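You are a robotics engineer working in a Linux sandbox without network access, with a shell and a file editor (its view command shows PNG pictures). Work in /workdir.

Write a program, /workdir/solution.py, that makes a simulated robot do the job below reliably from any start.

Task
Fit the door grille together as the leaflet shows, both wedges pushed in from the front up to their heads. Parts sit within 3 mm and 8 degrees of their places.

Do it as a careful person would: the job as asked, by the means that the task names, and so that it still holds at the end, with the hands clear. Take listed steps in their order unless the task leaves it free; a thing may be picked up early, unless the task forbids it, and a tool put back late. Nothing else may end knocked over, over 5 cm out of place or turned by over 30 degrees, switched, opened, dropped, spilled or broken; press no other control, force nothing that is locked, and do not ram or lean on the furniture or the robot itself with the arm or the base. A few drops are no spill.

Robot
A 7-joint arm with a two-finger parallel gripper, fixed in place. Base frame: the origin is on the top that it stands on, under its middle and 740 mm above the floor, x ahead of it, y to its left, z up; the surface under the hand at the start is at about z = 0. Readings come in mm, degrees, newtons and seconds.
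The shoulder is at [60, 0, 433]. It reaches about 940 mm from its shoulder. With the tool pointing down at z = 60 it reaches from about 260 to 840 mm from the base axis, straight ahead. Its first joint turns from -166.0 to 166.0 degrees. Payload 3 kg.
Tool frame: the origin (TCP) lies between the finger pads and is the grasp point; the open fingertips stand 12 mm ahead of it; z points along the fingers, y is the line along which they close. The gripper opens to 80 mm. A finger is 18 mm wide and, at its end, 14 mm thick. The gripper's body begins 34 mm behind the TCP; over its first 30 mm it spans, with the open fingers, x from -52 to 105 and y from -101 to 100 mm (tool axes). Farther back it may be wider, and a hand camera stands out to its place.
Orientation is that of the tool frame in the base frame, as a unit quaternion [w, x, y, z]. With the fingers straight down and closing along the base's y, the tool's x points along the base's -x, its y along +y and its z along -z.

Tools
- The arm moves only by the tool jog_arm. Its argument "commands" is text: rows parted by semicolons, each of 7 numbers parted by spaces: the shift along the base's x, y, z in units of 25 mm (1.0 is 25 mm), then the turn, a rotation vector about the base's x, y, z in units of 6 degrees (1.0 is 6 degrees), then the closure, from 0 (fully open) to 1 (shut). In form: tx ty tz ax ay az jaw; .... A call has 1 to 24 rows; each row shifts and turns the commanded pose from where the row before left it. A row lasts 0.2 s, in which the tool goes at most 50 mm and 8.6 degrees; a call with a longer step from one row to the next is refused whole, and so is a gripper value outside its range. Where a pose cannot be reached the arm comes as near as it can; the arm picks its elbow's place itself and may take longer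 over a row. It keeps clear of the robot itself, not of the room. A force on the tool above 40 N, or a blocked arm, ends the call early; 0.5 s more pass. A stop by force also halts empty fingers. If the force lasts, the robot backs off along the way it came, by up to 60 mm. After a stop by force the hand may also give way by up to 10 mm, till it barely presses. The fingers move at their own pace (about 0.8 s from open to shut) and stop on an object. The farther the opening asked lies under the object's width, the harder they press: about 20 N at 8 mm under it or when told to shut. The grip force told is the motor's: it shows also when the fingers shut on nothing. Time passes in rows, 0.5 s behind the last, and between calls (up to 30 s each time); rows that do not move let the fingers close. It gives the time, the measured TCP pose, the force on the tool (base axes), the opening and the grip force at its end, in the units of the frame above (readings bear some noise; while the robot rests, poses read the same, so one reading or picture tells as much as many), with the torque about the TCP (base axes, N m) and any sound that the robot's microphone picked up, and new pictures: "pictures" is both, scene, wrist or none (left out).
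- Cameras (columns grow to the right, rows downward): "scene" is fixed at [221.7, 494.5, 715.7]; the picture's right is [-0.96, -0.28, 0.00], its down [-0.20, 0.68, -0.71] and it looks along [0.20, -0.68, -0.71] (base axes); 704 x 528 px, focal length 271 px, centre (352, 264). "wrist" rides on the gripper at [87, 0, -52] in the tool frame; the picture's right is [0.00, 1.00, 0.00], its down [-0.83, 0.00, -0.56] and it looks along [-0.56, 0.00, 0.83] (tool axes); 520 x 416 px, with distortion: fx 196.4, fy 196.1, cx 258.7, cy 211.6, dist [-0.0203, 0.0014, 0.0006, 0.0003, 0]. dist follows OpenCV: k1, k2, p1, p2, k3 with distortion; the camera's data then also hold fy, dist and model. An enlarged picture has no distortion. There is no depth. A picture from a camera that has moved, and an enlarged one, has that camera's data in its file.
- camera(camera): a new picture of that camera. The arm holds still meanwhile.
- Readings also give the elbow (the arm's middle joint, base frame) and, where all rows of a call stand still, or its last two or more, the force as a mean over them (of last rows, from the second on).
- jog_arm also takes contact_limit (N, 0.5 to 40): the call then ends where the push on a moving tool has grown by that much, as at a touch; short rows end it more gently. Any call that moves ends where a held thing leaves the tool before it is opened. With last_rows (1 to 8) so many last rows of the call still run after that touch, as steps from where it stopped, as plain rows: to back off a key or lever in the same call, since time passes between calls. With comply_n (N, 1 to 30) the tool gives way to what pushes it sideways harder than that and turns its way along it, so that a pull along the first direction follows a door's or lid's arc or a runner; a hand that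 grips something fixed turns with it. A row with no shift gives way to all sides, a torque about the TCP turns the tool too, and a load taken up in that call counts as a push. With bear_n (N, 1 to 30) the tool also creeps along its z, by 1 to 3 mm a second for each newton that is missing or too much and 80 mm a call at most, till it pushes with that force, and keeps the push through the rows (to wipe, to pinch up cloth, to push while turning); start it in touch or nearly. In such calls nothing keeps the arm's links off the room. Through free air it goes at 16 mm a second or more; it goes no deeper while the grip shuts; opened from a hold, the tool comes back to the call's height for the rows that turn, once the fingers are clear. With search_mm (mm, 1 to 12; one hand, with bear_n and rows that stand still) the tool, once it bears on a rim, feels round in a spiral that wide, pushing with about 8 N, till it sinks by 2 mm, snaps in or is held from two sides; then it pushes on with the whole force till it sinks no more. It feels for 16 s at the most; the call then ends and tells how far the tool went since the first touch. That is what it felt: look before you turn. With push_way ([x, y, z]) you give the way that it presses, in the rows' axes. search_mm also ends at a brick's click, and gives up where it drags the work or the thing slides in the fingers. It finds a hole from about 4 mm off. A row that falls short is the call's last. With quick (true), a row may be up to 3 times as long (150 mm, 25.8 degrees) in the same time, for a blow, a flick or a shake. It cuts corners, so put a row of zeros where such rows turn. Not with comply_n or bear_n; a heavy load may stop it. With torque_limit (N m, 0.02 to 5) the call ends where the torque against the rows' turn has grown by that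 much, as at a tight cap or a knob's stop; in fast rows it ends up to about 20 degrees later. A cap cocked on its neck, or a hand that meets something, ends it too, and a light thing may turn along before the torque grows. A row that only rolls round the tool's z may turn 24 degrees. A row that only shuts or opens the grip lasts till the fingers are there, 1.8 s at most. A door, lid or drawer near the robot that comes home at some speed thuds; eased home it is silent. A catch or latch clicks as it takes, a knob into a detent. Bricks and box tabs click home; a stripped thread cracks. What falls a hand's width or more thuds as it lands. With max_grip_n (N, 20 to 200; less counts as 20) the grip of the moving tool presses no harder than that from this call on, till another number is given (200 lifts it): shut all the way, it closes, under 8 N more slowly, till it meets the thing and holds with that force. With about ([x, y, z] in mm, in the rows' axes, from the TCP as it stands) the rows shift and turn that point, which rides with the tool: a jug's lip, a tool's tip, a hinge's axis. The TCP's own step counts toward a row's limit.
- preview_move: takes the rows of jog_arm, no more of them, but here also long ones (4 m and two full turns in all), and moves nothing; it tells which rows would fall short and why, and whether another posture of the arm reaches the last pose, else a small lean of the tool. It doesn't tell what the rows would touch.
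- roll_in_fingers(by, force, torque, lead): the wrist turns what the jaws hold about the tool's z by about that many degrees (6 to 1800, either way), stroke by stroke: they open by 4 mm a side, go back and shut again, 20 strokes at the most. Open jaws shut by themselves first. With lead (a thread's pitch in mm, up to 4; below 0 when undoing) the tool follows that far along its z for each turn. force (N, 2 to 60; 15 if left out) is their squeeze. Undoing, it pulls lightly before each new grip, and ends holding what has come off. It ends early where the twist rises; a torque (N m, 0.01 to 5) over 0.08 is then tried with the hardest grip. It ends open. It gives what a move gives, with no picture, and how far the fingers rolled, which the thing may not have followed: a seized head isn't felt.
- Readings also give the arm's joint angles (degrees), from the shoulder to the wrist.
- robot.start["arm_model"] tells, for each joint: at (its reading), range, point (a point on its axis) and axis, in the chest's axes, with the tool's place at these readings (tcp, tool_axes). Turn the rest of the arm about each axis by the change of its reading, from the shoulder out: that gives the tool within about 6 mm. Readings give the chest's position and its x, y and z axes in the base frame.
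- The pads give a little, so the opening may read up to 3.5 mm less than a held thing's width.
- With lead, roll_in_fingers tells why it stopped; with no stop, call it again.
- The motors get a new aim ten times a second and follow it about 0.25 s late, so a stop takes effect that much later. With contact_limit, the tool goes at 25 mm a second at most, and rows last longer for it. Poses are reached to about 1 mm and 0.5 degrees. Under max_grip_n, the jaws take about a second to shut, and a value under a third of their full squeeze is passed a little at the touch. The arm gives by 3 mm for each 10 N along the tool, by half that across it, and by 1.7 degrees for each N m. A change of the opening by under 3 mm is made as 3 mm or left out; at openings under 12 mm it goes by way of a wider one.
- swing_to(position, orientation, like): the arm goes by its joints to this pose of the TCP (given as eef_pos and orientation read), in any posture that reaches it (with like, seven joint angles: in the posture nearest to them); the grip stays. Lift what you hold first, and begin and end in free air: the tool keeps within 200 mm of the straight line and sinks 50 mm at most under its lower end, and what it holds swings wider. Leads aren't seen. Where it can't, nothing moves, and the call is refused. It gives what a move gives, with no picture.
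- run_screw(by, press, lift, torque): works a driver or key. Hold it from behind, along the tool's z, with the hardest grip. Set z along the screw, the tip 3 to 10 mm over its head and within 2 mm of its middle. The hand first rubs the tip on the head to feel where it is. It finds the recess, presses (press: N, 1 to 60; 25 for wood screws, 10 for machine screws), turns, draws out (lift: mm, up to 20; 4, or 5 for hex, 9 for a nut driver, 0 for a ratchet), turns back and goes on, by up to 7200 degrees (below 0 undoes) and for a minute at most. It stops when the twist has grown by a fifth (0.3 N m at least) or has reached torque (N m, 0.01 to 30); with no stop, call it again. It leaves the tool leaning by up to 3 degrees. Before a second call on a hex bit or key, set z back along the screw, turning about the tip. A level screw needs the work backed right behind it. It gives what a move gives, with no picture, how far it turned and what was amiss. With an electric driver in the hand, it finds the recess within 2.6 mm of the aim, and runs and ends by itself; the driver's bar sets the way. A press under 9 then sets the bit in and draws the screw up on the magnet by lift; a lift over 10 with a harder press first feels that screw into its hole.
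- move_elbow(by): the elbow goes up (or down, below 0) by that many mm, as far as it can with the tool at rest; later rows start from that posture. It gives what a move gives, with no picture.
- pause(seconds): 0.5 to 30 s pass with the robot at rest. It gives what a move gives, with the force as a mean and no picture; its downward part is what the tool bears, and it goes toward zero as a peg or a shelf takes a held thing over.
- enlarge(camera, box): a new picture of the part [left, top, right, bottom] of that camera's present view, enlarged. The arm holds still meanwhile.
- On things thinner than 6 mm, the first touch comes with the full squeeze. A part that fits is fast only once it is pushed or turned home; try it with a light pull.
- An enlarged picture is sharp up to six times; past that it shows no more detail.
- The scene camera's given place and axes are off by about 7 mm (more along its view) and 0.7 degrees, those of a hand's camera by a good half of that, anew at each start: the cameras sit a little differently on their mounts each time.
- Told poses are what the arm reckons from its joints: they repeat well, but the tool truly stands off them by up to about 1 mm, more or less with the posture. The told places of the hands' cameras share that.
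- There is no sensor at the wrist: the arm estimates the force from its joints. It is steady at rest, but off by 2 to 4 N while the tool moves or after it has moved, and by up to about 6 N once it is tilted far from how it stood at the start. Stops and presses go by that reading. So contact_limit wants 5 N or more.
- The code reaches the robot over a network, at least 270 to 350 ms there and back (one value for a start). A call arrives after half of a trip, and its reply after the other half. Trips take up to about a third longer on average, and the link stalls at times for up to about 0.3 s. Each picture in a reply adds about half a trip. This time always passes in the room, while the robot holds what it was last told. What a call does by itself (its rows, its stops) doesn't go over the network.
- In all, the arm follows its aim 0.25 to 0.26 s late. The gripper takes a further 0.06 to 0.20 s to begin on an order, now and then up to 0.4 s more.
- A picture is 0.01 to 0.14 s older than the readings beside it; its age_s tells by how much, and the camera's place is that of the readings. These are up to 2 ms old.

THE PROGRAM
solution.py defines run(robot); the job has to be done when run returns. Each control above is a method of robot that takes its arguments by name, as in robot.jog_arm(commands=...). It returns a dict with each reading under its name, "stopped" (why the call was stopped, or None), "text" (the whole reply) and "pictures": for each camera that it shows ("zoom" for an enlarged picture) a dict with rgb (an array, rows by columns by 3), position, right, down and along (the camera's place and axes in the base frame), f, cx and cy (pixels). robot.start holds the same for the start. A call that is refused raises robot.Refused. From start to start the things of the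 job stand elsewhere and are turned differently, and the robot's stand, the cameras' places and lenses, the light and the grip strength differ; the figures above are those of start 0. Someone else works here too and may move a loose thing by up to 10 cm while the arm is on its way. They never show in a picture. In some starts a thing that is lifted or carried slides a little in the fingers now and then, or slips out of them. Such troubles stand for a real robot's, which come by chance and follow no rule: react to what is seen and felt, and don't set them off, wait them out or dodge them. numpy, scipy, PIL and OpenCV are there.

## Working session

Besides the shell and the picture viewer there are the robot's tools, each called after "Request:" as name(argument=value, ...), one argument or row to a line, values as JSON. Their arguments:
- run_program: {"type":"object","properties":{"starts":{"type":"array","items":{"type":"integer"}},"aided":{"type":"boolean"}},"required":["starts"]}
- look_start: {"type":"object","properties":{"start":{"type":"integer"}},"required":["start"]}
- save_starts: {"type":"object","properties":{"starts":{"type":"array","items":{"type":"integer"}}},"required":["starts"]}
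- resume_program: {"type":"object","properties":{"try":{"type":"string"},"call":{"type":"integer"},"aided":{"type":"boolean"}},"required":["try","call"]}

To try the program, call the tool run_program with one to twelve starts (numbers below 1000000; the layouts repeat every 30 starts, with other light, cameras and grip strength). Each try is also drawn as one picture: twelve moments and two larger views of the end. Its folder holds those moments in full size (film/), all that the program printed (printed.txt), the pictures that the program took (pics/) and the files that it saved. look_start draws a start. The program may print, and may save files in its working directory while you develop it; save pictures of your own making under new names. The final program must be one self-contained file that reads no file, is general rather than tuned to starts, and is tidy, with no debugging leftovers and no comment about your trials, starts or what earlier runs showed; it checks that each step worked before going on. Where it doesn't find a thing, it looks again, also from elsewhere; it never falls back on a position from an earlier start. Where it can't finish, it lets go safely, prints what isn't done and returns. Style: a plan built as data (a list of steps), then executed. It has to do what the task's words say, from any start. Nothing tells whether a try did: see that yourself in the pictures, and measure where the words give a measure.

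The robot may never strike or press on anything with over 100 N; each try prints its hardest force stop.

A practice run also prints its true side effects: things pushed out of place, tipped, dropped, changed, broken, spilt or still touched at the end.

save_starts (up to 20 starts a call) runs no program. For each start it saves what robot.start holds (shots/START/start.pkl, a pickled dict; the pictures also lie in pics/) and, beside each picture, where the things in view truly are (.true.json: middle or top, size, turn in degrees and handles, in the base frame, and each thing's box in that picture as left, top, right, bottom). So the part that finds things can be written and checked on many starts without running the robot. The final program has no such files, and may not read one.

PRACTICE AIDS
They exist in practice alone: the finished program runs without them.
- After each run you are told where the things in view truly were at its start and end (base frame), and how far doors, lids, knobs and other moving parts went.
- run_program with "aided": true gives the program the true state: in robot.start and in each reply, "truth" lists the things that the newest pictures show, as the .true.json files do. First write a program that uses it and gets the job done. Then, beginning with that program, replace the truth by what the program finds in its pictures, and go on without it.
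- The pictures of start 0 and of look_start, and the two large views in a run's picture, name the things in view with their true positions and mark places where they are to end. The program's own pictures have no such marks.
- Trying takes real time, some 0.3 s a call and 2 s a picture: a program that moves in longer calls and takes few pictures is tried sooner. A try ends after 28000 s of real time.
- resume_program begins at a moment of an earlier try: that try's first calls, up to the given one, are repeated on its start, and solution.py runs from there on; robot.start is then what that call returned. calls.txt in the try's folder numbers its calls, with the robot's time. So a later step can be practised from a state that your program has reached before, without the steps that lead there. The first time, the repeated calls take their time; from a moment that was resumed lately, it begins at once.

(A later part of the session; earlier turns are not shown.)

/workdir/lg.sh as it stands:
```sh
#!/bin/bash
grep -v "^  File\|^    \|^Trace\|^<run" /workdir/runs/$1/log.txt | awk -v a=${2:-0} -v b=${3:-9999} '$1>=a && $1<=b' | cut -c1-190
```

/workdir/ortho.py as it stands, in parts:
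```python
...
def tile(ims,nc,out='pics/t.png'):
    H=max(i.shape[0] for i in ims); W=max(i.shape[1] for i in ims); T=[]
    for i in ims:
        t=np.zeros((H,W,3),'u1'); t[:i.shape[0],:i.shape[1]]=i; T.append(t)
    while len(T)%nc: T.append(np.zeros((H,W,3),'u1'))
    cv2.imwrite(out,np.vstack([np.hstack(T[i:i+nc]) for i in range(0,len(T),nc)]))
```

```bash
cd /workdir && ./lg.sh 041_start30 240 338 | grep -v 'stop: row.*changed' | cut -c1-170; echo; ./lg.sh 041_start30 423 560 | grep -v 'stop: row.*changed'| cut -c1-170; ./lg.sh 045_start44 651 662 | cut -c1-170
```

```text
240 490s  find ['copper'] copper [-307 -63 37] TRUE [-0.7 0.5 -0.1] tilt 0/0
240 490s  examine copper ring 0.63 [-307 -63 37] TRUE [-0.7 0.5 -0.1] tilt 0/0
240 490s TAKE copper ring [778 105 37] cost 6.9 tilt 1 
243 504s  confirm copper ring True 0.73 [-0.2 -0.5 0 0.7 0 0] TRUE [-0.9 -0.2 0] tilt 0/0
248 514s  width 7.8
252 520s  sight 0.67 free 0.66 [-1.0 1.0 0.2] hand [-0.1 0.2 0 0.1] base [0.1 0.6 0] TRUE [-0.2 -0.5 0] tilt 0/0
255 526s  sight 0.00 free 0.66 - hand [-0.1 0.2 0 0.1] base [0.1 0.4 0.1] TRUE [0 -0.6 0] tilt 0/0
257 530s  pressed [-0.3 0.4 0.5 0 0.1 0] F [0.7 0.4 -0.3]
260 534s  look_over third ring [25 -0.1 34] 0.45 TRUE [-0.6 -0.7 0.3] tilt 0/0
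262 538s  look_over third ring [0.5 0.4 3.0] 0.23 TRUE [-0.6 -0.7 0.3] tilt 0/0
264 540s  look_over third ring [0.5 0.4 2.9] 0.22 TRUE [-0.6 -0.7 0.3] tilt 0/0
264 540s !! third ring: the third ring is not in its seat
264 540s STEP third ring cpu 119
264 540s TAKE copper ring [444 45 140] cost 4.3 tilt 90 
267 547s  confirm copper ring True 0.47 [-3.4 0.5 -0.2 0 0 0] TRUE [-3.5 0.3 -2.4] tilt 0/0
273 558s !! third ring: the fingers did not close on it
273 558s STEP third ring cpu 121
273 558s TAKE copper ring [448 45 139] cost 4.9 tilt 90 
275 564s  confirm copper ring True 0.60 [3.1 0 -1.0 0 0 0] TRUE [-0.4 0.3 -1.5] tilt 0/0
280 574s  width 7.1
285 583s  sight 0.66 free 0.66 [-0.7 0.7 -0.4] hand [-0.7 0.2 0.7 -0.4] base [0.6 -0.3 0.2] TRUE [-0.2 0.1 -1.8] tilt 6/0
288 589s  sight 0.61 free 0.61 [-0.1 0 -0.3] hand [-0.7 0.2 0.7 -0.4] base [1.8 1.1 1.0] TRUE [-0.8 -0.8 -1.3] tilt 6/0
292 594s  sight 0.58 free 0.59 [-0.1 0 -0.2] hand [-0.8 0.2 0.7 -0.3] base [2.2 2.8 0.1] TRUE [-0.1 -0.5 -1.7] tilt 6/0
295 598s  sight 0.56 free 0.58 [-0.1 0 -0.4] hand [-0.8 0.3 0.7 -0.4] base [2.1 2.8 0.1] TRUE [-0.8 -0.1 -1.2] tilt 6/0
298 602s  sight 0.58 free 0.58 [-0.1 0 -0.3] hand [-0.9 0.3 0.7 -0.4] base [2.2 2.9 0.1] TRUE [-0.7 -0.2 -1.2] tilt 6/0
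301 606s  sight 0.58 free 0.58 [0 0 -0.2] hand [-0.9 0.4 0.7 -0.3] base [2.1 3.0 0.1] TRUE [-0.1 0.1 -1.5] tilt 6/0
304 610s  sight 0.52 free 0.53 [0 0 -0.5] hand [-0.9 0.4 0.7 -0.3] base [2.0 2.7 0.1] TRUE [-0.4 -0.4 -0.7] tilt 6/0
307 614s  sight 0.55 free 0.58 [0 0.1 -0.5] hand [-0.9 0.5 0.7 -0.3] base [2.0 2.6 0.1] TRUE [-0.1 -0.4 -0.6] tilt 6/0
310 619s  sight 0.57 free 0.59 [0 0.1 -0.5] hand [-0.9 0.5 0.7 -0.2] base [2.0 2.7 0.1] TRUE [-0.6 -0.1 -0.9] tilt 6/0
313 623s  sight 0.58 free 0.60 [0 0 -0.5] hand [-0.9 0.6 0.7 -0.2] base [1.9 2.8 0.1] TRUE [-0.2 0.3 -1.5] tilt 6/0
316 628s  sight 0.59 free 0.59 [0 0 -0.5] hand [-1.0 0.6 0.7 -0.1] base [2.0 2.7 0] TRUE [-0.5 0.5 -0.9] tilt 6/0
319 633s  sight 0.53 free 0.53 [0 0 -0.6] hand [-0.9 0.6 0.7 -0.2] base [1.7 2.5 0] TRUE [-0.1 -0.1 -1.3] tilt 6/0
319 633s  pressed [0.7 1.0 12 -0.1 0.1 -0.1] F [1.7 -1.8 0.3]
319 633s !! third ring: it did not go into its seat
319 633s STEP third ring cpu 128
325 652s   stop: row 6: the held thing left the tool; the commande [1.5 0.2 0.7]
326 656s   stop: row 19: the arm was blocked (forearm on something [0.9 0.5 -0.4]
334 668s  find ['copper'] copper [-106 134 4.7] TRUE [1.2 0.6 0.3] tilt 92/90
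338 680s  find ['copper'] copper [-108 134 4.9] TRUE [-0.8 0.1 0.1] tilt 92/91
338 680s  examine copper ring 0.67 [-108 134 4.9] TRUE [-0.8 0.1 0.1] tilt 92/91
338 680s TAKE copper ring [710 169 29] cost 8.4 tilt 0 

423 920s  find ['copper'] copper [-194 86 4.8] TRUE [-0.2 0.8 0.2] tilt 92/92
423 920s  examine copper ring 0.65 [-194 86 4.8] TRUE [-0.2 0.8 0.2] tilt 92/92
423 920s STEP fourth ring cpu 246
423 920s TAKE copper ring [663 -43 5.0] cost 21.7 tilt 22 makeshift to [526 280]
427 943s  confirm copper ring True 0.73 [-0.5 0.5 -0.2 1.3 0.9 -0.6] TRUE [-0.2 1.1 0.2] tilt 92/93
432 954s  width 36.0
440 970s  confirm copper ring True 0.72 [-0.1 0.9 1.6 2.4 0.5 -1.0] TRUE [0.2 0 0.3] tilt 92/92
440 970s STEP fourth ring cpu 257
440 970s TAKE copper ring [509 263 5.0] cost 14.1 tilt 0 makeshift to [526 280]
443 983s  confirm copper ring True 0.73 [1.2 -0.3 -0.3 -0.9 0.1 1.0] TRUE [-0.9 0.7 0.3] tilt 92/91
448 993s  width 43.9
453 1001s  confirm copper ring True 0.61 [2.3 0.4 0 1.1 -2.0 3.1] TRUE [0 -0.1 0.3] tilt 92/91
453 1001s STEP fourth ring cpu 265
453 1001s TAKE copper ring [511 263 5.0] cost 6.4 tilt 3 
456 1010s  confirm copper ring True 0.80 [-0.6 0.2 1.1 0.5 1.5 -2.7] TRUE [0.8 0.6 0.3] tilt 92/91
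461 1019s  width 6.8
466 1027s  sight 0.71 free 0.71 [0.1 -0.2 -0.1] hand [-0.1 0.7 0 -0.1] base [0 0 0] TRUE [0.1 0.6 -0.9] tilt 0/0
469 1033s  sight 0.57 free 0.58 [-0.2 0.2 -0.1] hand [-0.1 0.9 0 -0.2] base [4.0 3.0 -0.2] TRUE [-0.4 -0.3 -1.0] tilt 0/0
473 1038s  sight 0.64 free 0.62 [-0.6 0.3 0.1] hand [-0.3 0.9 0 -0.3] base [3.8 3.2 -0.2] TRUE [0.4 0.1 -1.6] tilt 2/0
476 1042s  sight 0.59 free 0.58 [-0.4 0.3 0.1] hand [-0.2 0.9 0 -0.3] base [3.7 2.9 -0.2] TRUE [0.3 0 -1.6] tilt 1/0
479 1046s  sight 0.57 free 0.58 [-0.6 0.4 0.1] hand [-0.3 0.9 0 -0.3] base [3.7 2.9 -0.2] TRUE [-0.5 0.2 -1.5] tilt 1/0
482 1050s  sight 0.61 free 0.60 [-0.1 0.2 0.2] hand [-0.2 0.9 0 -0.3] base [4.0 2.8 -0.2] TRUE [0.6 -0.1 -1.6] tilt 1/0
485 1054s  sight 0.63 free 0.59 [-0.4 0.2 0.1] hand [-0.2 1.0 0 -0.3] base [3.8 2.9 -0.2] TRUE [0.6 0 -1.7] tilt 1/0
488 1058s  sight 0.62 free 0.61 [-0.3 0.2 0.1] hand [-0.1 1.0 0 -0.3] base [3.5 2.8 -0.2] TRUE [0.6 -0.1 -1.2] tilt 1/0
491 1063s  sight 0.60 free 0.61 [-0.5 0.2 0.1] hand [-0.3 1.0 0 -0.3] base [3.5 2.8 -0.2] TRUE [-0.4 -0.2 -1.8] tilt 1/0
494 1067s  sight 0.64 free 0.64 [-0.2 0.2 0.2] hand [-0.2 0.9 0 -0.2] base [3.3 2.8 -0.2] TRUE [-0.4 0.4 -1.5] tilt 1/0
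497 1071s  sight 0.63 free 0.63 [-0.2 0.3 0.1] hand [0 0.9 0 -0.2] base [2.5 2.6 -0.2] TRUE [0.3 0.1 -1.2] tilt 1/0
500 1076s  sight 0.61 free 0.61 [-0.3 0.3 0.3] hand [0 1.0 0 -0.2] base [3.0 2.8 -0.2] TRUE [0.5 0.1 -1.3] tilt 0/0
500 1076s  pressed [0.6 -0.6 12 -0.2 0.1 0.1] F [3.2 -0.6 -0.7]
500 1076s !! fourth ring: it did not go into its seat
500 1076s STEP fourth ring cpu 272
505 1089s  sight 0.83 free 0.83 [0.1 -0.1 0.2] hand [0.1 1.0 0 -0.1] TRUE [0.4 1.0 0.1] tilt 92/91
509 1097s  confirm copper ring True 0.80 [-0.4 0.1 -0.8 0.3 -0.7 0] TRUE [0.7 0.6 0.2] tilt 92/91
510 1100s TAKE cap rail [471 206 16] cost 9.3 tilt 0  to [330 -96]
514 1109s  confirm cap rail True 0.76 [1.5 -0.2 0 0 0.1 0] TRUE [0.6 0.9 0] tilt 0/0
519 1119s  width 27.9
525 1128s  sight 0.68 free 0.63 [2.3 -0.6 -0.2] hand [1.1 0.3 0 0] TRUE [1.6 0.3 0.7] tilt 0/0
530 1137s  confirm cap rail True 0.67 [-1.1 0.1 0 0.1 0.2 0.1] TRUE [1.1 1.2 0] tilt 0/0
530 1137s STEP fourth ring cpu 282
530 1137s TAKE copper ring [510 263 5.0] cost 14.1 tilt 0 makeshift to [526 280]
536 1157s  confirm copper ring True 0.69 [-0.5 -0.2 -0.8 -0.6 0.8 -0.4] TRUE [0.2 -0.1 0.2] tilt 92/91
541 1168s  width 36.0
546 1176s  confirm copper ring True 0.69 [-0.6 0.6 0.2 1.5 -0.3 0.1] TRUE [-0.2 0.4 0.3] tilt 92/91
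546 1176s STEP fourth ring cpu 290
546 1176s TAKE copper ring [509 265 5.0] cost 6.2 tilt 2 
549 1183s  confirm copper ring True 0.78 [0.3 0.2 1.1 0.4 -1.0 0.1] TRUE [0.6 1.1 0.3] tilt 92/91
554 1193s  width 7.5
558 1200s  sight 0.69 free 0.70 [0.4 0.1 0.2] hand [0.5 0.5 0 0] base [0.8 1.4 0.1] TRUE [1.0 0.3 -1.5] tilt 2/0
651 1436s  look_over right ball fin [-0.4 0.2 1.2] 0.48 TRUE [0.1 0.7 -0.4] tilt 0/0
651 1436s STEP bud finial cpu 59
651 1436s TAKE bud finial [334 135 22] cost 0.6 tilt 0 
655 1445s  confirm bud finial True 0.41 [0.1 0.1 0 0 0.1 0] TRUE [0.2 0.4 0] tilt 0/0
657 1448s   stop: row 9: the arm was blocked (forearm on something  [0.6 -1.9 0.5]
658 1450s !! bud finial: the fingers met something
658 1450s STEP bud finial cpu 60
658 1450s TAKE bud finial [334 135 22] cost 0.6 tilt 0 
```

```bash
cd /workdir && grep -n -B2 -A1 -E '^ *(657|326)\b' runs/045_start44/calls.txt runs/041_start30/calls.txt | cut -c1-400; grep -h 'blocked' runs/0[34]*/log.txt | cut -c1-100; grep -l 'blocked' runs/0[34]*/log.txt; python - <<'EOF'
import glob,cv2
from ortho import tile
d='runs/041_start30'
fs=[f for f in sorted(glob.glob(d+'/o*.jpg')) if int(f.split('/')[-1][1:4]) in (260,262,264,285,288,292,466,469,473)]
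tile([cv2.putText(cv2.imread(f),f[-11:-8],(5,400),0,0.6,(0,255,255),1) for f in fs],3)
EOF
```

```text
runs/045_start44/calls.txt-324-324 771.1 s jog_arm
runs/045_start44/calls.txt-325-325 774.0 s jog_arm
runs/045_start44/calls.txt:326:326 775.4 s jog_arm
runs/045_start44/calls.txt-327-327 777.2 s jog_arm
--
runs/045_start44/calls.txt-655-655 1445.0 s enlarge
runs/045_start44/calls.txt-656-656 1445.8 s preview_move
runs/045_start44/calls.txt:657:657 1448.4 s jog_arm
runs/045_start44/calls.txt-658-658 1449.8 s jog_arm
--
runs/041_start30/calls.txt-324-324 649.7 s swing_to
runs/041_start30/calls.txt-325-325 651.6 s jog_arm
runs/041_start30/calls.txt:326:326 656.5 s jog_arm
runs/041_start30/calls.txt-327-327 657.9 s jog_arm
--
runs/041_start30/calls.txt-655-655 1378.1 s jog_arm
runs/041_start30/calls.txt-656-656 1379.8 s jog_arm
runs/041_start30/calls.txt:657:657 1381.2 s jog_arm
runs/041_start30/calls.txt-658-658 1381.5 s enlarge
418 942s   stop: row 9: the arm was blocked (forearm on something  [-0.8 2.0 -1.4]
399 840s   stop: row 10: the arm was blocked; the commanded pose i [-0.3 0.6 -1.3]
326 656s   stop: row 19: the arm was blocked (forearm on something [0.9 0.5 -0.4]
148 414s   stop: row 3: the arm was blocked (forearm on something  [-0.2 -1.5 0.2]
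657 1448s   stop: row 9: the arm was blocked (forearm on something  [0.6 -1.9 0.5]
runs/030_start12/log.txt
runs/030_start2/log.txt
runs/041_start30/log.txt
runs/041_start44/log.txt
runs/045_start44/log.txt
```

View /workdir/pics/t.png

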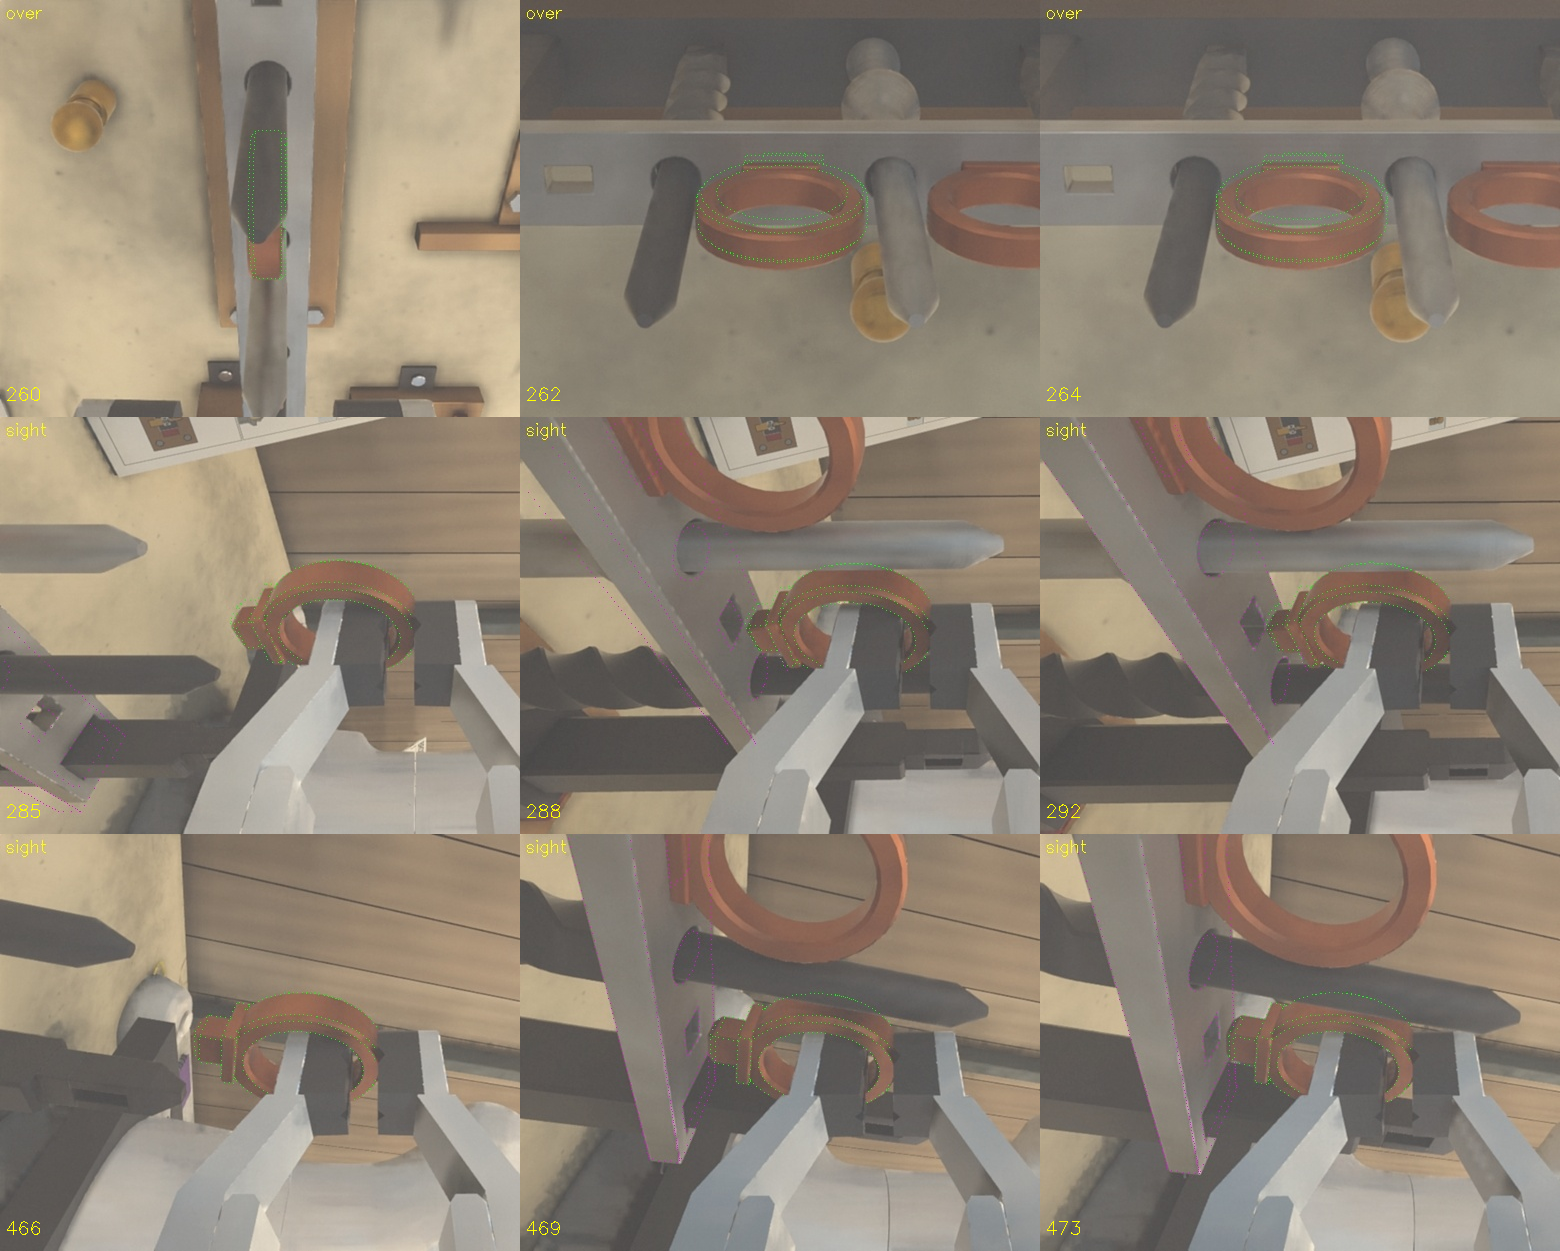

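```bash
cd /workdir && cp -r src src_bak15 && wc -l src/*.py && cat src/j_job.py
```

```text
   178 src/a_geom.py
   108 src/b_shapes.py
   274 src/c_vision.py
   153 src/d_kin.py
   135 src/e_arm.py
   211 src/f_find.py
   206 src/g_kinds.py
   492 src/h_bench.py
   280 src/i_choose.py
   383 src/j_job.py
  2420 total


# ---------------------------------------------------------------------------
# The job
# ---------------------------------------------------------------------------

TRIES = 8                                   # setbacks that a step may have
MOVES = 20                                  # moves that a step may take
NUDGES = ((0, 0), (0, 0), *both_ways(*np.array([(1.5, 0), (0, 1.5), (3, 0), (4.5, 0)])))   # along and across the view
WEAVE = np.array([(0, 0, 4), *((0, 1.3 * (-1) ** z, z) for z in range(1, -4, -1)), (0, 0, -5)])    # past the shoulders
BEARING = 12                                # newtons with which a part is dragged
ARRIVED, SEATED = 5.0, 2.5                  # millimetres from its seat at which a part is let go, and is passed
MISSED = -3.3                               # a part that goes this far past its seat has met nothing
AS_TAKEN = (0.2, 0.1, 0.02, 0.1, 0.15, 0.1)     # slack of a part in the fingers: along the pads, across them and up
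SLIDING, SWINGING = (0.4, 0.1, 1, 0.1, 0.2, 0.1), (0.7, 0.1, 1, 0.1, 1, 0.1)    # of a short part and of a long one
SLIDES = [shift(*way) for way in (*both_ways(3 * X, 3 * Z, 8 * Z), -15 * Z)]
SWINGS = [*SLIDES, *(turn(Y, degrees) for degrees in both_ways(8, 16, 26))]
SIDES = ((90, 55), (60, 45), (120, 45), (270, 35))  # bearings and slants from which the grille is looked over


class Job:
    def __init__(self, robot):
        self.arm = Arm(robot)
        self.bench = Bench(self.arm)
        self.fitted = {}                    # the part that each step has put in its seat
        self.barred = []                    # tool poses that have turned out to be of no use
        self.move = None                    # the move under way
        self.setbacks = Counter()           # how often each step has gone wrong

    def to_do(self):
        return [step for step in PLAN if step not in self.fitted]

    def choose(self):
        """The next move. If there is none, the parts in question are measured anew."""
        steps = self.to_do()
        for odd in (False, True):
            if move := Planner(self.bench, steps, self.barred, odd).next_move():
                return move
        self.barred.clear()
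        for part in [part for part in self.bench.loose if part.name == steps[0].kind.name]:
            self.bench.examine(part)
        raise Setback("there is no way to take it")

    # -- taking and leaving --

    @property
    def kind(self):
        return KINDS[self.move.part.name]

    @property
    def carried(self):
        """The part in the fingers, in the base frame."""
        return replace(self.bench.held, pose=self.arm.pose @ self.bench.held.pose)

    def approach(self, tool, start):
        """Goes to where the way to a tool pose starts; that pose is barred if the arm doesn't get there."""
        with suppress(Blocked):
            if self.bench.travel(start):
                return
        self.barred.append(tool)
        raise Setback("there is no free way")

    def grasp(self, part):
        """Comes in along the fingers and closes them on a part. They may touch down a little early."""
        arm, grip, short = self.arm, self.move.grip, 0.0
        tool = part.pose @ grip.pose
        aim = tool @ arm.lag
        if not (arm.line(self.kind.backed(aim), aim @ shift(z=-18), pace=5, contact_limit=10)
                and arm.line(aim, pace=2, contact_limit=10)):
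            short = max(1 - (inv(tool) @ arm.pose)[2, 3], 1)
            if short > 3.5:
                self.barred.append(tool)
                self.bench.examined.clear()
                arm.line(self.kind.backed(tool), pace=10)
                raise Setback("the fingers met something")
            arm.line(tool @ shift(z=-short))
        arm.jaws(0)
        if not (EMPTY if grip.landing else grip.width - 4) < arm.width < grip.width + grip.gape + 2.5:
            self.barred.append(tool)
            self.bench.examined.clear()
            self.let_go(grip.opening)
            raise Setback("the fingers did not close on it")
        self.bench.forget(part)
        level = shift(*tool[:3, 3]) @ turn(Z, yaw_of(tool @ turn(Z, 90)) - 90)
        self.bench.held = Thing(part.name, part.shape, shift(z=short) @ inv(grip.settled), AS_TAKEN,
                                grip.settled @ inv(tool) @ level)

    def reach_for(self, move):
        """Brings the fingers before a part and makes sure of its place; returns the tool pose to go on to."""
        arm, part, self.move = self.arm, move.part, move
        arm.jaws(min(arm.opening, move.grip.opening))
        tool = part.pose @ move.grip.pose
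        self.approach(tool, self.kind.backed(tool))
        arm.jaws(move.grip.opening)
        expected = part.pose
        if not self.bench.confirm(part) or (apart(part.pose, expected) > (5, 10)).any():
            raise Setback("it is no longer where it was")
        return part.pose @ move.grip.pose

    def drag(self, move):
        """Bears on a part with the shut finger tips and draws it along, then looks where it has got to."""
        arm, bench = self.arm, self.bench
        way = (move.goal - move.part.pose)[:3, 3]
        tool = self.reach_for(move)
        self.barred.append(tool)
        arm.line(tool @ shift(z=-12), pace=5, contact_limit=10)
        arm.line(shift(z=-6) @ tool, pace=1.5, contact_limit=6)
        arm.wipe(way, BEARING)
        arm.line(shift(z=15) @ arm.aim, pace=5)
        bench.forget(move.part)
        bench.add_loose(move.laid)
        bench.examine(move.laid)

    def take(self, move):
        """Grips a part and lifts it clear. One that is half way in its seat is set straight there and drawn out."""
        arm, part, tool = self.arm, move.part, self.reach_for(move)
        way_out, pace = [shift(z=self.kind.rise) @ tool], 5
        if move.laid is None and half_in(part, move.goal):
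            out, pace = self.kind.entries[-1], 2
            farthest = ((apply(inv(move.goal), part.corners) - part.shape.corners) @ unit(out)).max() * unit(out)
            way_out = [move.goal @ shift(*offset) @ move.grip.pose for offset in (farthest, out)]
        if not arm.reaches(self.kind.backed(tool), tool, *way_out):
            self.barred.append(tool)
            raise Setback("the arm does not reach it that way")
        self.bench.hunches += [part, *(Thing(part.name, part.shape, move.goal @ shift(*share * self.kind.entries[-1]),
                                             (2, 2, 4, 1, 1, 3)) for share in (0, 0.4, 0.8) if not move.laid)]
        self.grasp(part)
        if not arm.line(*way_out, pace=pace, contact_limit=20):
            self.barred.append(tool)
            arm.line(tool, pace=2, contact_limit=10)
            self.let_go(move.grip.opening)
            raise Setback("it did not come up")

    def let_go(self, opening, sweep=None):
        """Opens the fingers and draws them back. With a sweep, their tips first push the part over."""
        arm, held, self.bench.held = self.arm, self.bench.held, None
        arm.jaws(min(max(opening, arm.width + 8), 80))
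        if sweep is not None:
            rise = min(0.8 * apply(arm.pose, held.corners)[:, 2].max() - apply(arm.pose, 12 * Z)[2], 12) * Z
            arm.line(shift(*rise) @ arm.aim, shift(*sweep + rise) @ arm.aim, pace=4, contact_limit=10)
        arm.line(self.kind.backed(arm.aim), pace=10)

    def sight(self, base=None):
        """Measures how the part sits in the fingers and, in the same pictures, the thing that takes it.

        Tells whether the part shows in them."""
        if self.arm.width < EMPTY:
            raise Slip()
        views, bases = self.bench.pictures(self.carried), [base] if base else []
        slack, hops = (SWINGING, SWINGS) if self.kind.long else (SLIDING, SLIDES)
        part, slid = self.carried, replace(self.carried, slack=slack)
        others = [thing for thing in self.bench.things if base is None or thing.name != base.name]
        if verdict(part, views, [*others, *bases]) is None:
            fit(bases, views, [*others, part], reaches=(2, 1.5, 1, 0.7, 0.5, 0.5))
            return False
        fit([part, *bases], views, others)
        score = verdict(part, views, [*others, *bases]) or 0.0
        slid_score = settle(slid, views, [*others, *bases], 3, hops)
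        if max(score, slid_score) < LIKELY:
            raise Setback("it does not sit in the fingers as it should")
        if slid_score > (1.03 if self.kind.long else 1.15) * score + 0.03:
            part = slid
        self.bench.held.pose = inv(self.arm.pose) @ part.pose
        return True

    def set_down(self, goal, part, blind):
        """Brings the part in the fingers to a pose on the bench, from which it settles as the part given."""
        arm, bench, above = self.arm, self.bench, shift(z=self.kind.rise)
        self.approach(goal @ self.move.grip.settled, above @ goal @ inv(bench.held.pose))
        if not blind:
            self.sight()
        tool = goal @ inv(bench.held.pose) @ arm.lag
        arm.line(above @ tool, shift(z=-2) @ tool, pace=2, contact_limit=8)
        fall = (part.middle - apply(goal, part.shape.middle)) * (1, 1, 0)
        self.let_go(self.move.grip.parting, 20 * unit(fall) if np.linalg.norm(fall) > 12 else None)
        bench.add_loose(part)
        if not bench.confirm(part):
            raise Setback("it did not stay where it was set down")

    def lay_down(self):
        """Lowers whatever is in the fingers onto free table, or else where it is, and lets go."""
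        arm, bench = self.arm, self.bench
        hang = np.linalg.norm(bench.held.corners, axis=1).max()
        spots = bench.spots(self.carried, self.kind.fallen[0])
        with suppress(Setback):
            any(bench.travel(place @ shift(z=hang + 20) @ DOWN) for _, place in spots[:24:3])
        arm.line(shift(z=15 - arm.aim[2, 3]) @ arm.aim, pace=3, contact_limit=8)
        self.let_go(arm.width + 14)

    def unload(self):
        """Frees the hand: puts the part back where it was taken, or else down on the table."""
        self.arm.wait()
        if self.arm.width < EMPTY:
            self.bench.held = None
        if self.bench.held and not self.move.grip.landing and not half_in(self.move.part, self.move.goal):
            with suppress(Setback):
                self.set_down(self.move.part.pose, self.move.part, False)
            self.arm.wait()
        if self.bench.held and self.arm.width >= EMPTY:
            self.lay_down()
        self.bench.held = None

    # -- fitting --

    def feel_for_middle(self, base, in_base):
        """Touches the posts with a rail from the front and from behind, and corrects the frame's place by that."""
        arm, aim, seat, touches = self.arm, self.arm.aim, base.pose @ in_base, []
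        for way in both_ways(6 * seat[:3, 1]):
            arm.line(shift(*way) @ aim, pace=1.5, contact_limit=10)
            touches.append(twist(inv(seat) @ self.carried.pose))
        base.pose = seat @ untwist(np.mean(touches, 0) * (0, 1, 0, 0, 0, 1)) @ inv(in_base)

    def press_home(self, kind, base, in_base):
        """Takes the part in the fingers down its way in, with new aims until it has reached its seat."""
        arm, lag, out = self.arm, np.eye(4), unit(kind.entries[-1])

        def go(*offsets, pace=2.0, force=kind.push):
            tools = [base.pose @ in_base @ shift(*offset) @ inv(self.bench.held.pose) @ lag for offset in offsets]
            return arm.line(*tools, pace=pace, contact_limit=force)

        def line_up():
            nonlocal lag
            for offset in kind.entries:
                if not go(offset, pace=5):
                    raise Setback("it met something on its way in")
                self.sight(base)
                lag = arm.lag
                go(offset)

        def clears_shoulders(offset):
            self.feel_for_middle(base, in_base)
            go(*(offset + Z * kind.shoulders + WEAVE), pace=1.3, force=16)
            self.sight()
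            return angle(self.carried.pose[:3, 2], Z) < 1.5

        line_up()
        for along, across in NUDGES:
            sideways = unit(np.cross(out, self.bench.held.pose[:3, :3].T @ arm.camera[:3, 2]))
            aside = along * np.cross(sideways, out) + across * sideways
            if not kind.shoulders:
                go(kind.entries[-1] + aside, aside - 4 * out)
            elif go(kind.entries[-1] + aside, Z * (kind.shoulders + 4) + aside) and clears_shoulders(aside * X):
                go(Z * kind.drop + aside * X)
            if arm.width < EMPTY:
                raise Slip()
            short = twist(inv(base.pose @ in_base @ shift(z=kind.drop)) @ self.carried.pose)[:3] @ out
            if MISSED < short < (SEATED if kind.drop else ARRIVED):
                return
            if kind.shoulders:
                self.sight()
                go(Z * max(kind.shoulders, kind.drop + short), pace=1.5, force=20)
            if not go(kind.entries[-1], pace=5, force=20):
                return
            if not self.sight(base):
                line_up()
        raise Setback("it did not go into its seat")

    def insert(self, step):
        """Brings the part in the fingers to its seat. One that slips out on its way in may still have got there."""
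        bench, goal = self.bench, self.move.goal
        base = replace(bench.named(step.onto.name)[0], slack=(1.5, 1.5, 0.03, 0.02, 0.02, 0.3), pivot=np.eye(4))
        in_base = inv(base.pose) @ goal
        self.approach(goal @ shift(z=step.kind.drop) @ self.move.grip.pose,
                      goal @ shift(*step.kind.entries[0]) @ inv(bench.held.pose))
        with suppress(Slip):
            self.press_home(step.kind, base, in_base)
        self.let_go(self.move.grip.parting)
        self.fitted[step] = Thing(step.kind.name, step.kind.shape, goal)
        bench.things.append(self.fitted[step])
        correction = base.pose @ in_base @ inv(goal)
        borne = [part for other, part in self.fitted.items() if step.onto in (GRILLE_FRAME, other.onto)]
        for thing in (*bench.named(step.onto.name), *borne):
            thing.pose = correction @ thing.pose

    # -- checking --

    def look_over(self, step, views):
        """A fitted part as these pictures show it, in its seat or part way out; None if they don't show it."""
        part, out = self.fitted[step], unit(step.kind.entries[-1])
        slack = (*(0.2 + 2 * np.abs(out)), 0.05, 0.05, step.kind.spin)
        offsets = [*(shift(*k * out) for k in (0, 5, 10, 16, 24)), *step.kind.lookalikes]
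        trials = [replace(part, pose=part.pose @ offset, slack=slack, pivot=inv(offset)) for offset in offsets]
        scores = [settle(trial, views, self.bench.without(part), 2) for trial in trials]
        best = np.argmax(np.multiply(scores, [1.3, 1, 1, 1, 1, *[1.15] * len(step.kind.lookalikes)]))
        return trials[best] if settle(trials[best], views, self.bench.without(part), 1.5) > SURE else None

    def inspect(self, step, views):
        """Makes sure that a part is in its seat, looking from other sides where there is doubt.

        One that is not counts as loose again."""
        part, sightings = self.fitted[step], []
        askew = 6 if self.setbacks[step] < TRIES - 3 else 20
        for side in (None, *SIDES):
            seen = self.look_over(step, [self.bench.close_up(part, *side)] if side else views)
            if seen and apart(part.pose, seen.pose)[1] < askew and (
                    twist(inv(part.pose) @ seen.pose)[:3] @ unit(step.kind.entries[-1]) < SEATED):
                return
            sightings += [seen] if seen and side else []
            if len(sightings) > 1:
                break
        self.bench.forget(self.fitted.pop(step))
        if sightings:
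            self.bench.add_loose(sightings[-1])
        raise Setback(f"the {step.what} is not in its seat")

    def review(self, kinds):
        """Looks over all fitted parts of some kinds."""
        steps = [step for step in self.fitted if step.kind in kinds]
        corners = np.concatenate([self.fitted[step].corners for step in steps])
        views = [self.bench.look_at(corners, *side, 260) for side in SIDES[1:3]]
        for step in steps:
            self.inspect(step, views)

    # -- the steps --

    def explore(self):
        """Gets to know the bench, from other sides if it fails."""
        for aside in (0, 35, -35):
            self.bench = Bench(self.arm)
            try:
                self.bench.explore([step.kind for step in PLAN], aside)
                return
            except Setback as setback:
                print(f"looking round: {setback}")
        raise Setback("the bench could not be made out")

    def advance(self, step):
        """Makes one move towards a step's end, and checks it."""
        near, wanted = self.arm.pose[:3, 3] if self.move else self.bench.base[:3, 3], self.to_do()
        if self.bench.held:
            self.unload()
        self.bench.restock([later.kind for later in wanted], near)
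        if self.bench.missing([step.kind]):
            self.setbacks[step] += TRIES // 2
            raise Setback("it is not to be found")
        move = self.choose()
        if not move.grip.width:
            self.drag(move)
        elif move.laid:
            self.take(move)
            self.set_down(move.goal, move.laid, bool(move.grip.landing))
        else:
            self.take(move)
            self.insert(step)
            self.inspect(step, self.bench.pictures(self.fitted[step]))
            if step.review:
                self.review(step.review)

    def carry_out(self):
        """Works through the plan in its order; a part found out of its seat comes up again."""
        moves, setbacks = Counter(), self.setbacks
        while steps := self.to_do():
            step = steps[0]
            if moves[step] >= MOVES or setbacks[step] >= TRIES:
                raise Setback(f"the {step.what} could not be fitted")
            moves[step] += 1
            try:
                self.advance(step)
            except (Setback, self.arm.robot.Refused) as setback:
                print(f"{step.what}: {setback}")
                setbacks[step] += 1

    def withdraw(self):
        """Leaves the hand empty and in free air."""
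        with suppress(Setback):
            if self.bench.held:
                self.unload()
        with suppress(Setback):
            self.bench.get_clear()

    def run(self):
        try:
            self.explore()
            self.carry_out()
        except (Setback, self.arm.robot.Refused) as reason:
            print(f"Stopped: {reason}")
        self.withdraw()
        left = [step.what for step in self.to_do()]
        print(f"Not fitted: {', '.join(left)}." if left else "The grille is together.")


def run(robot):
    Job(robot).run()
```

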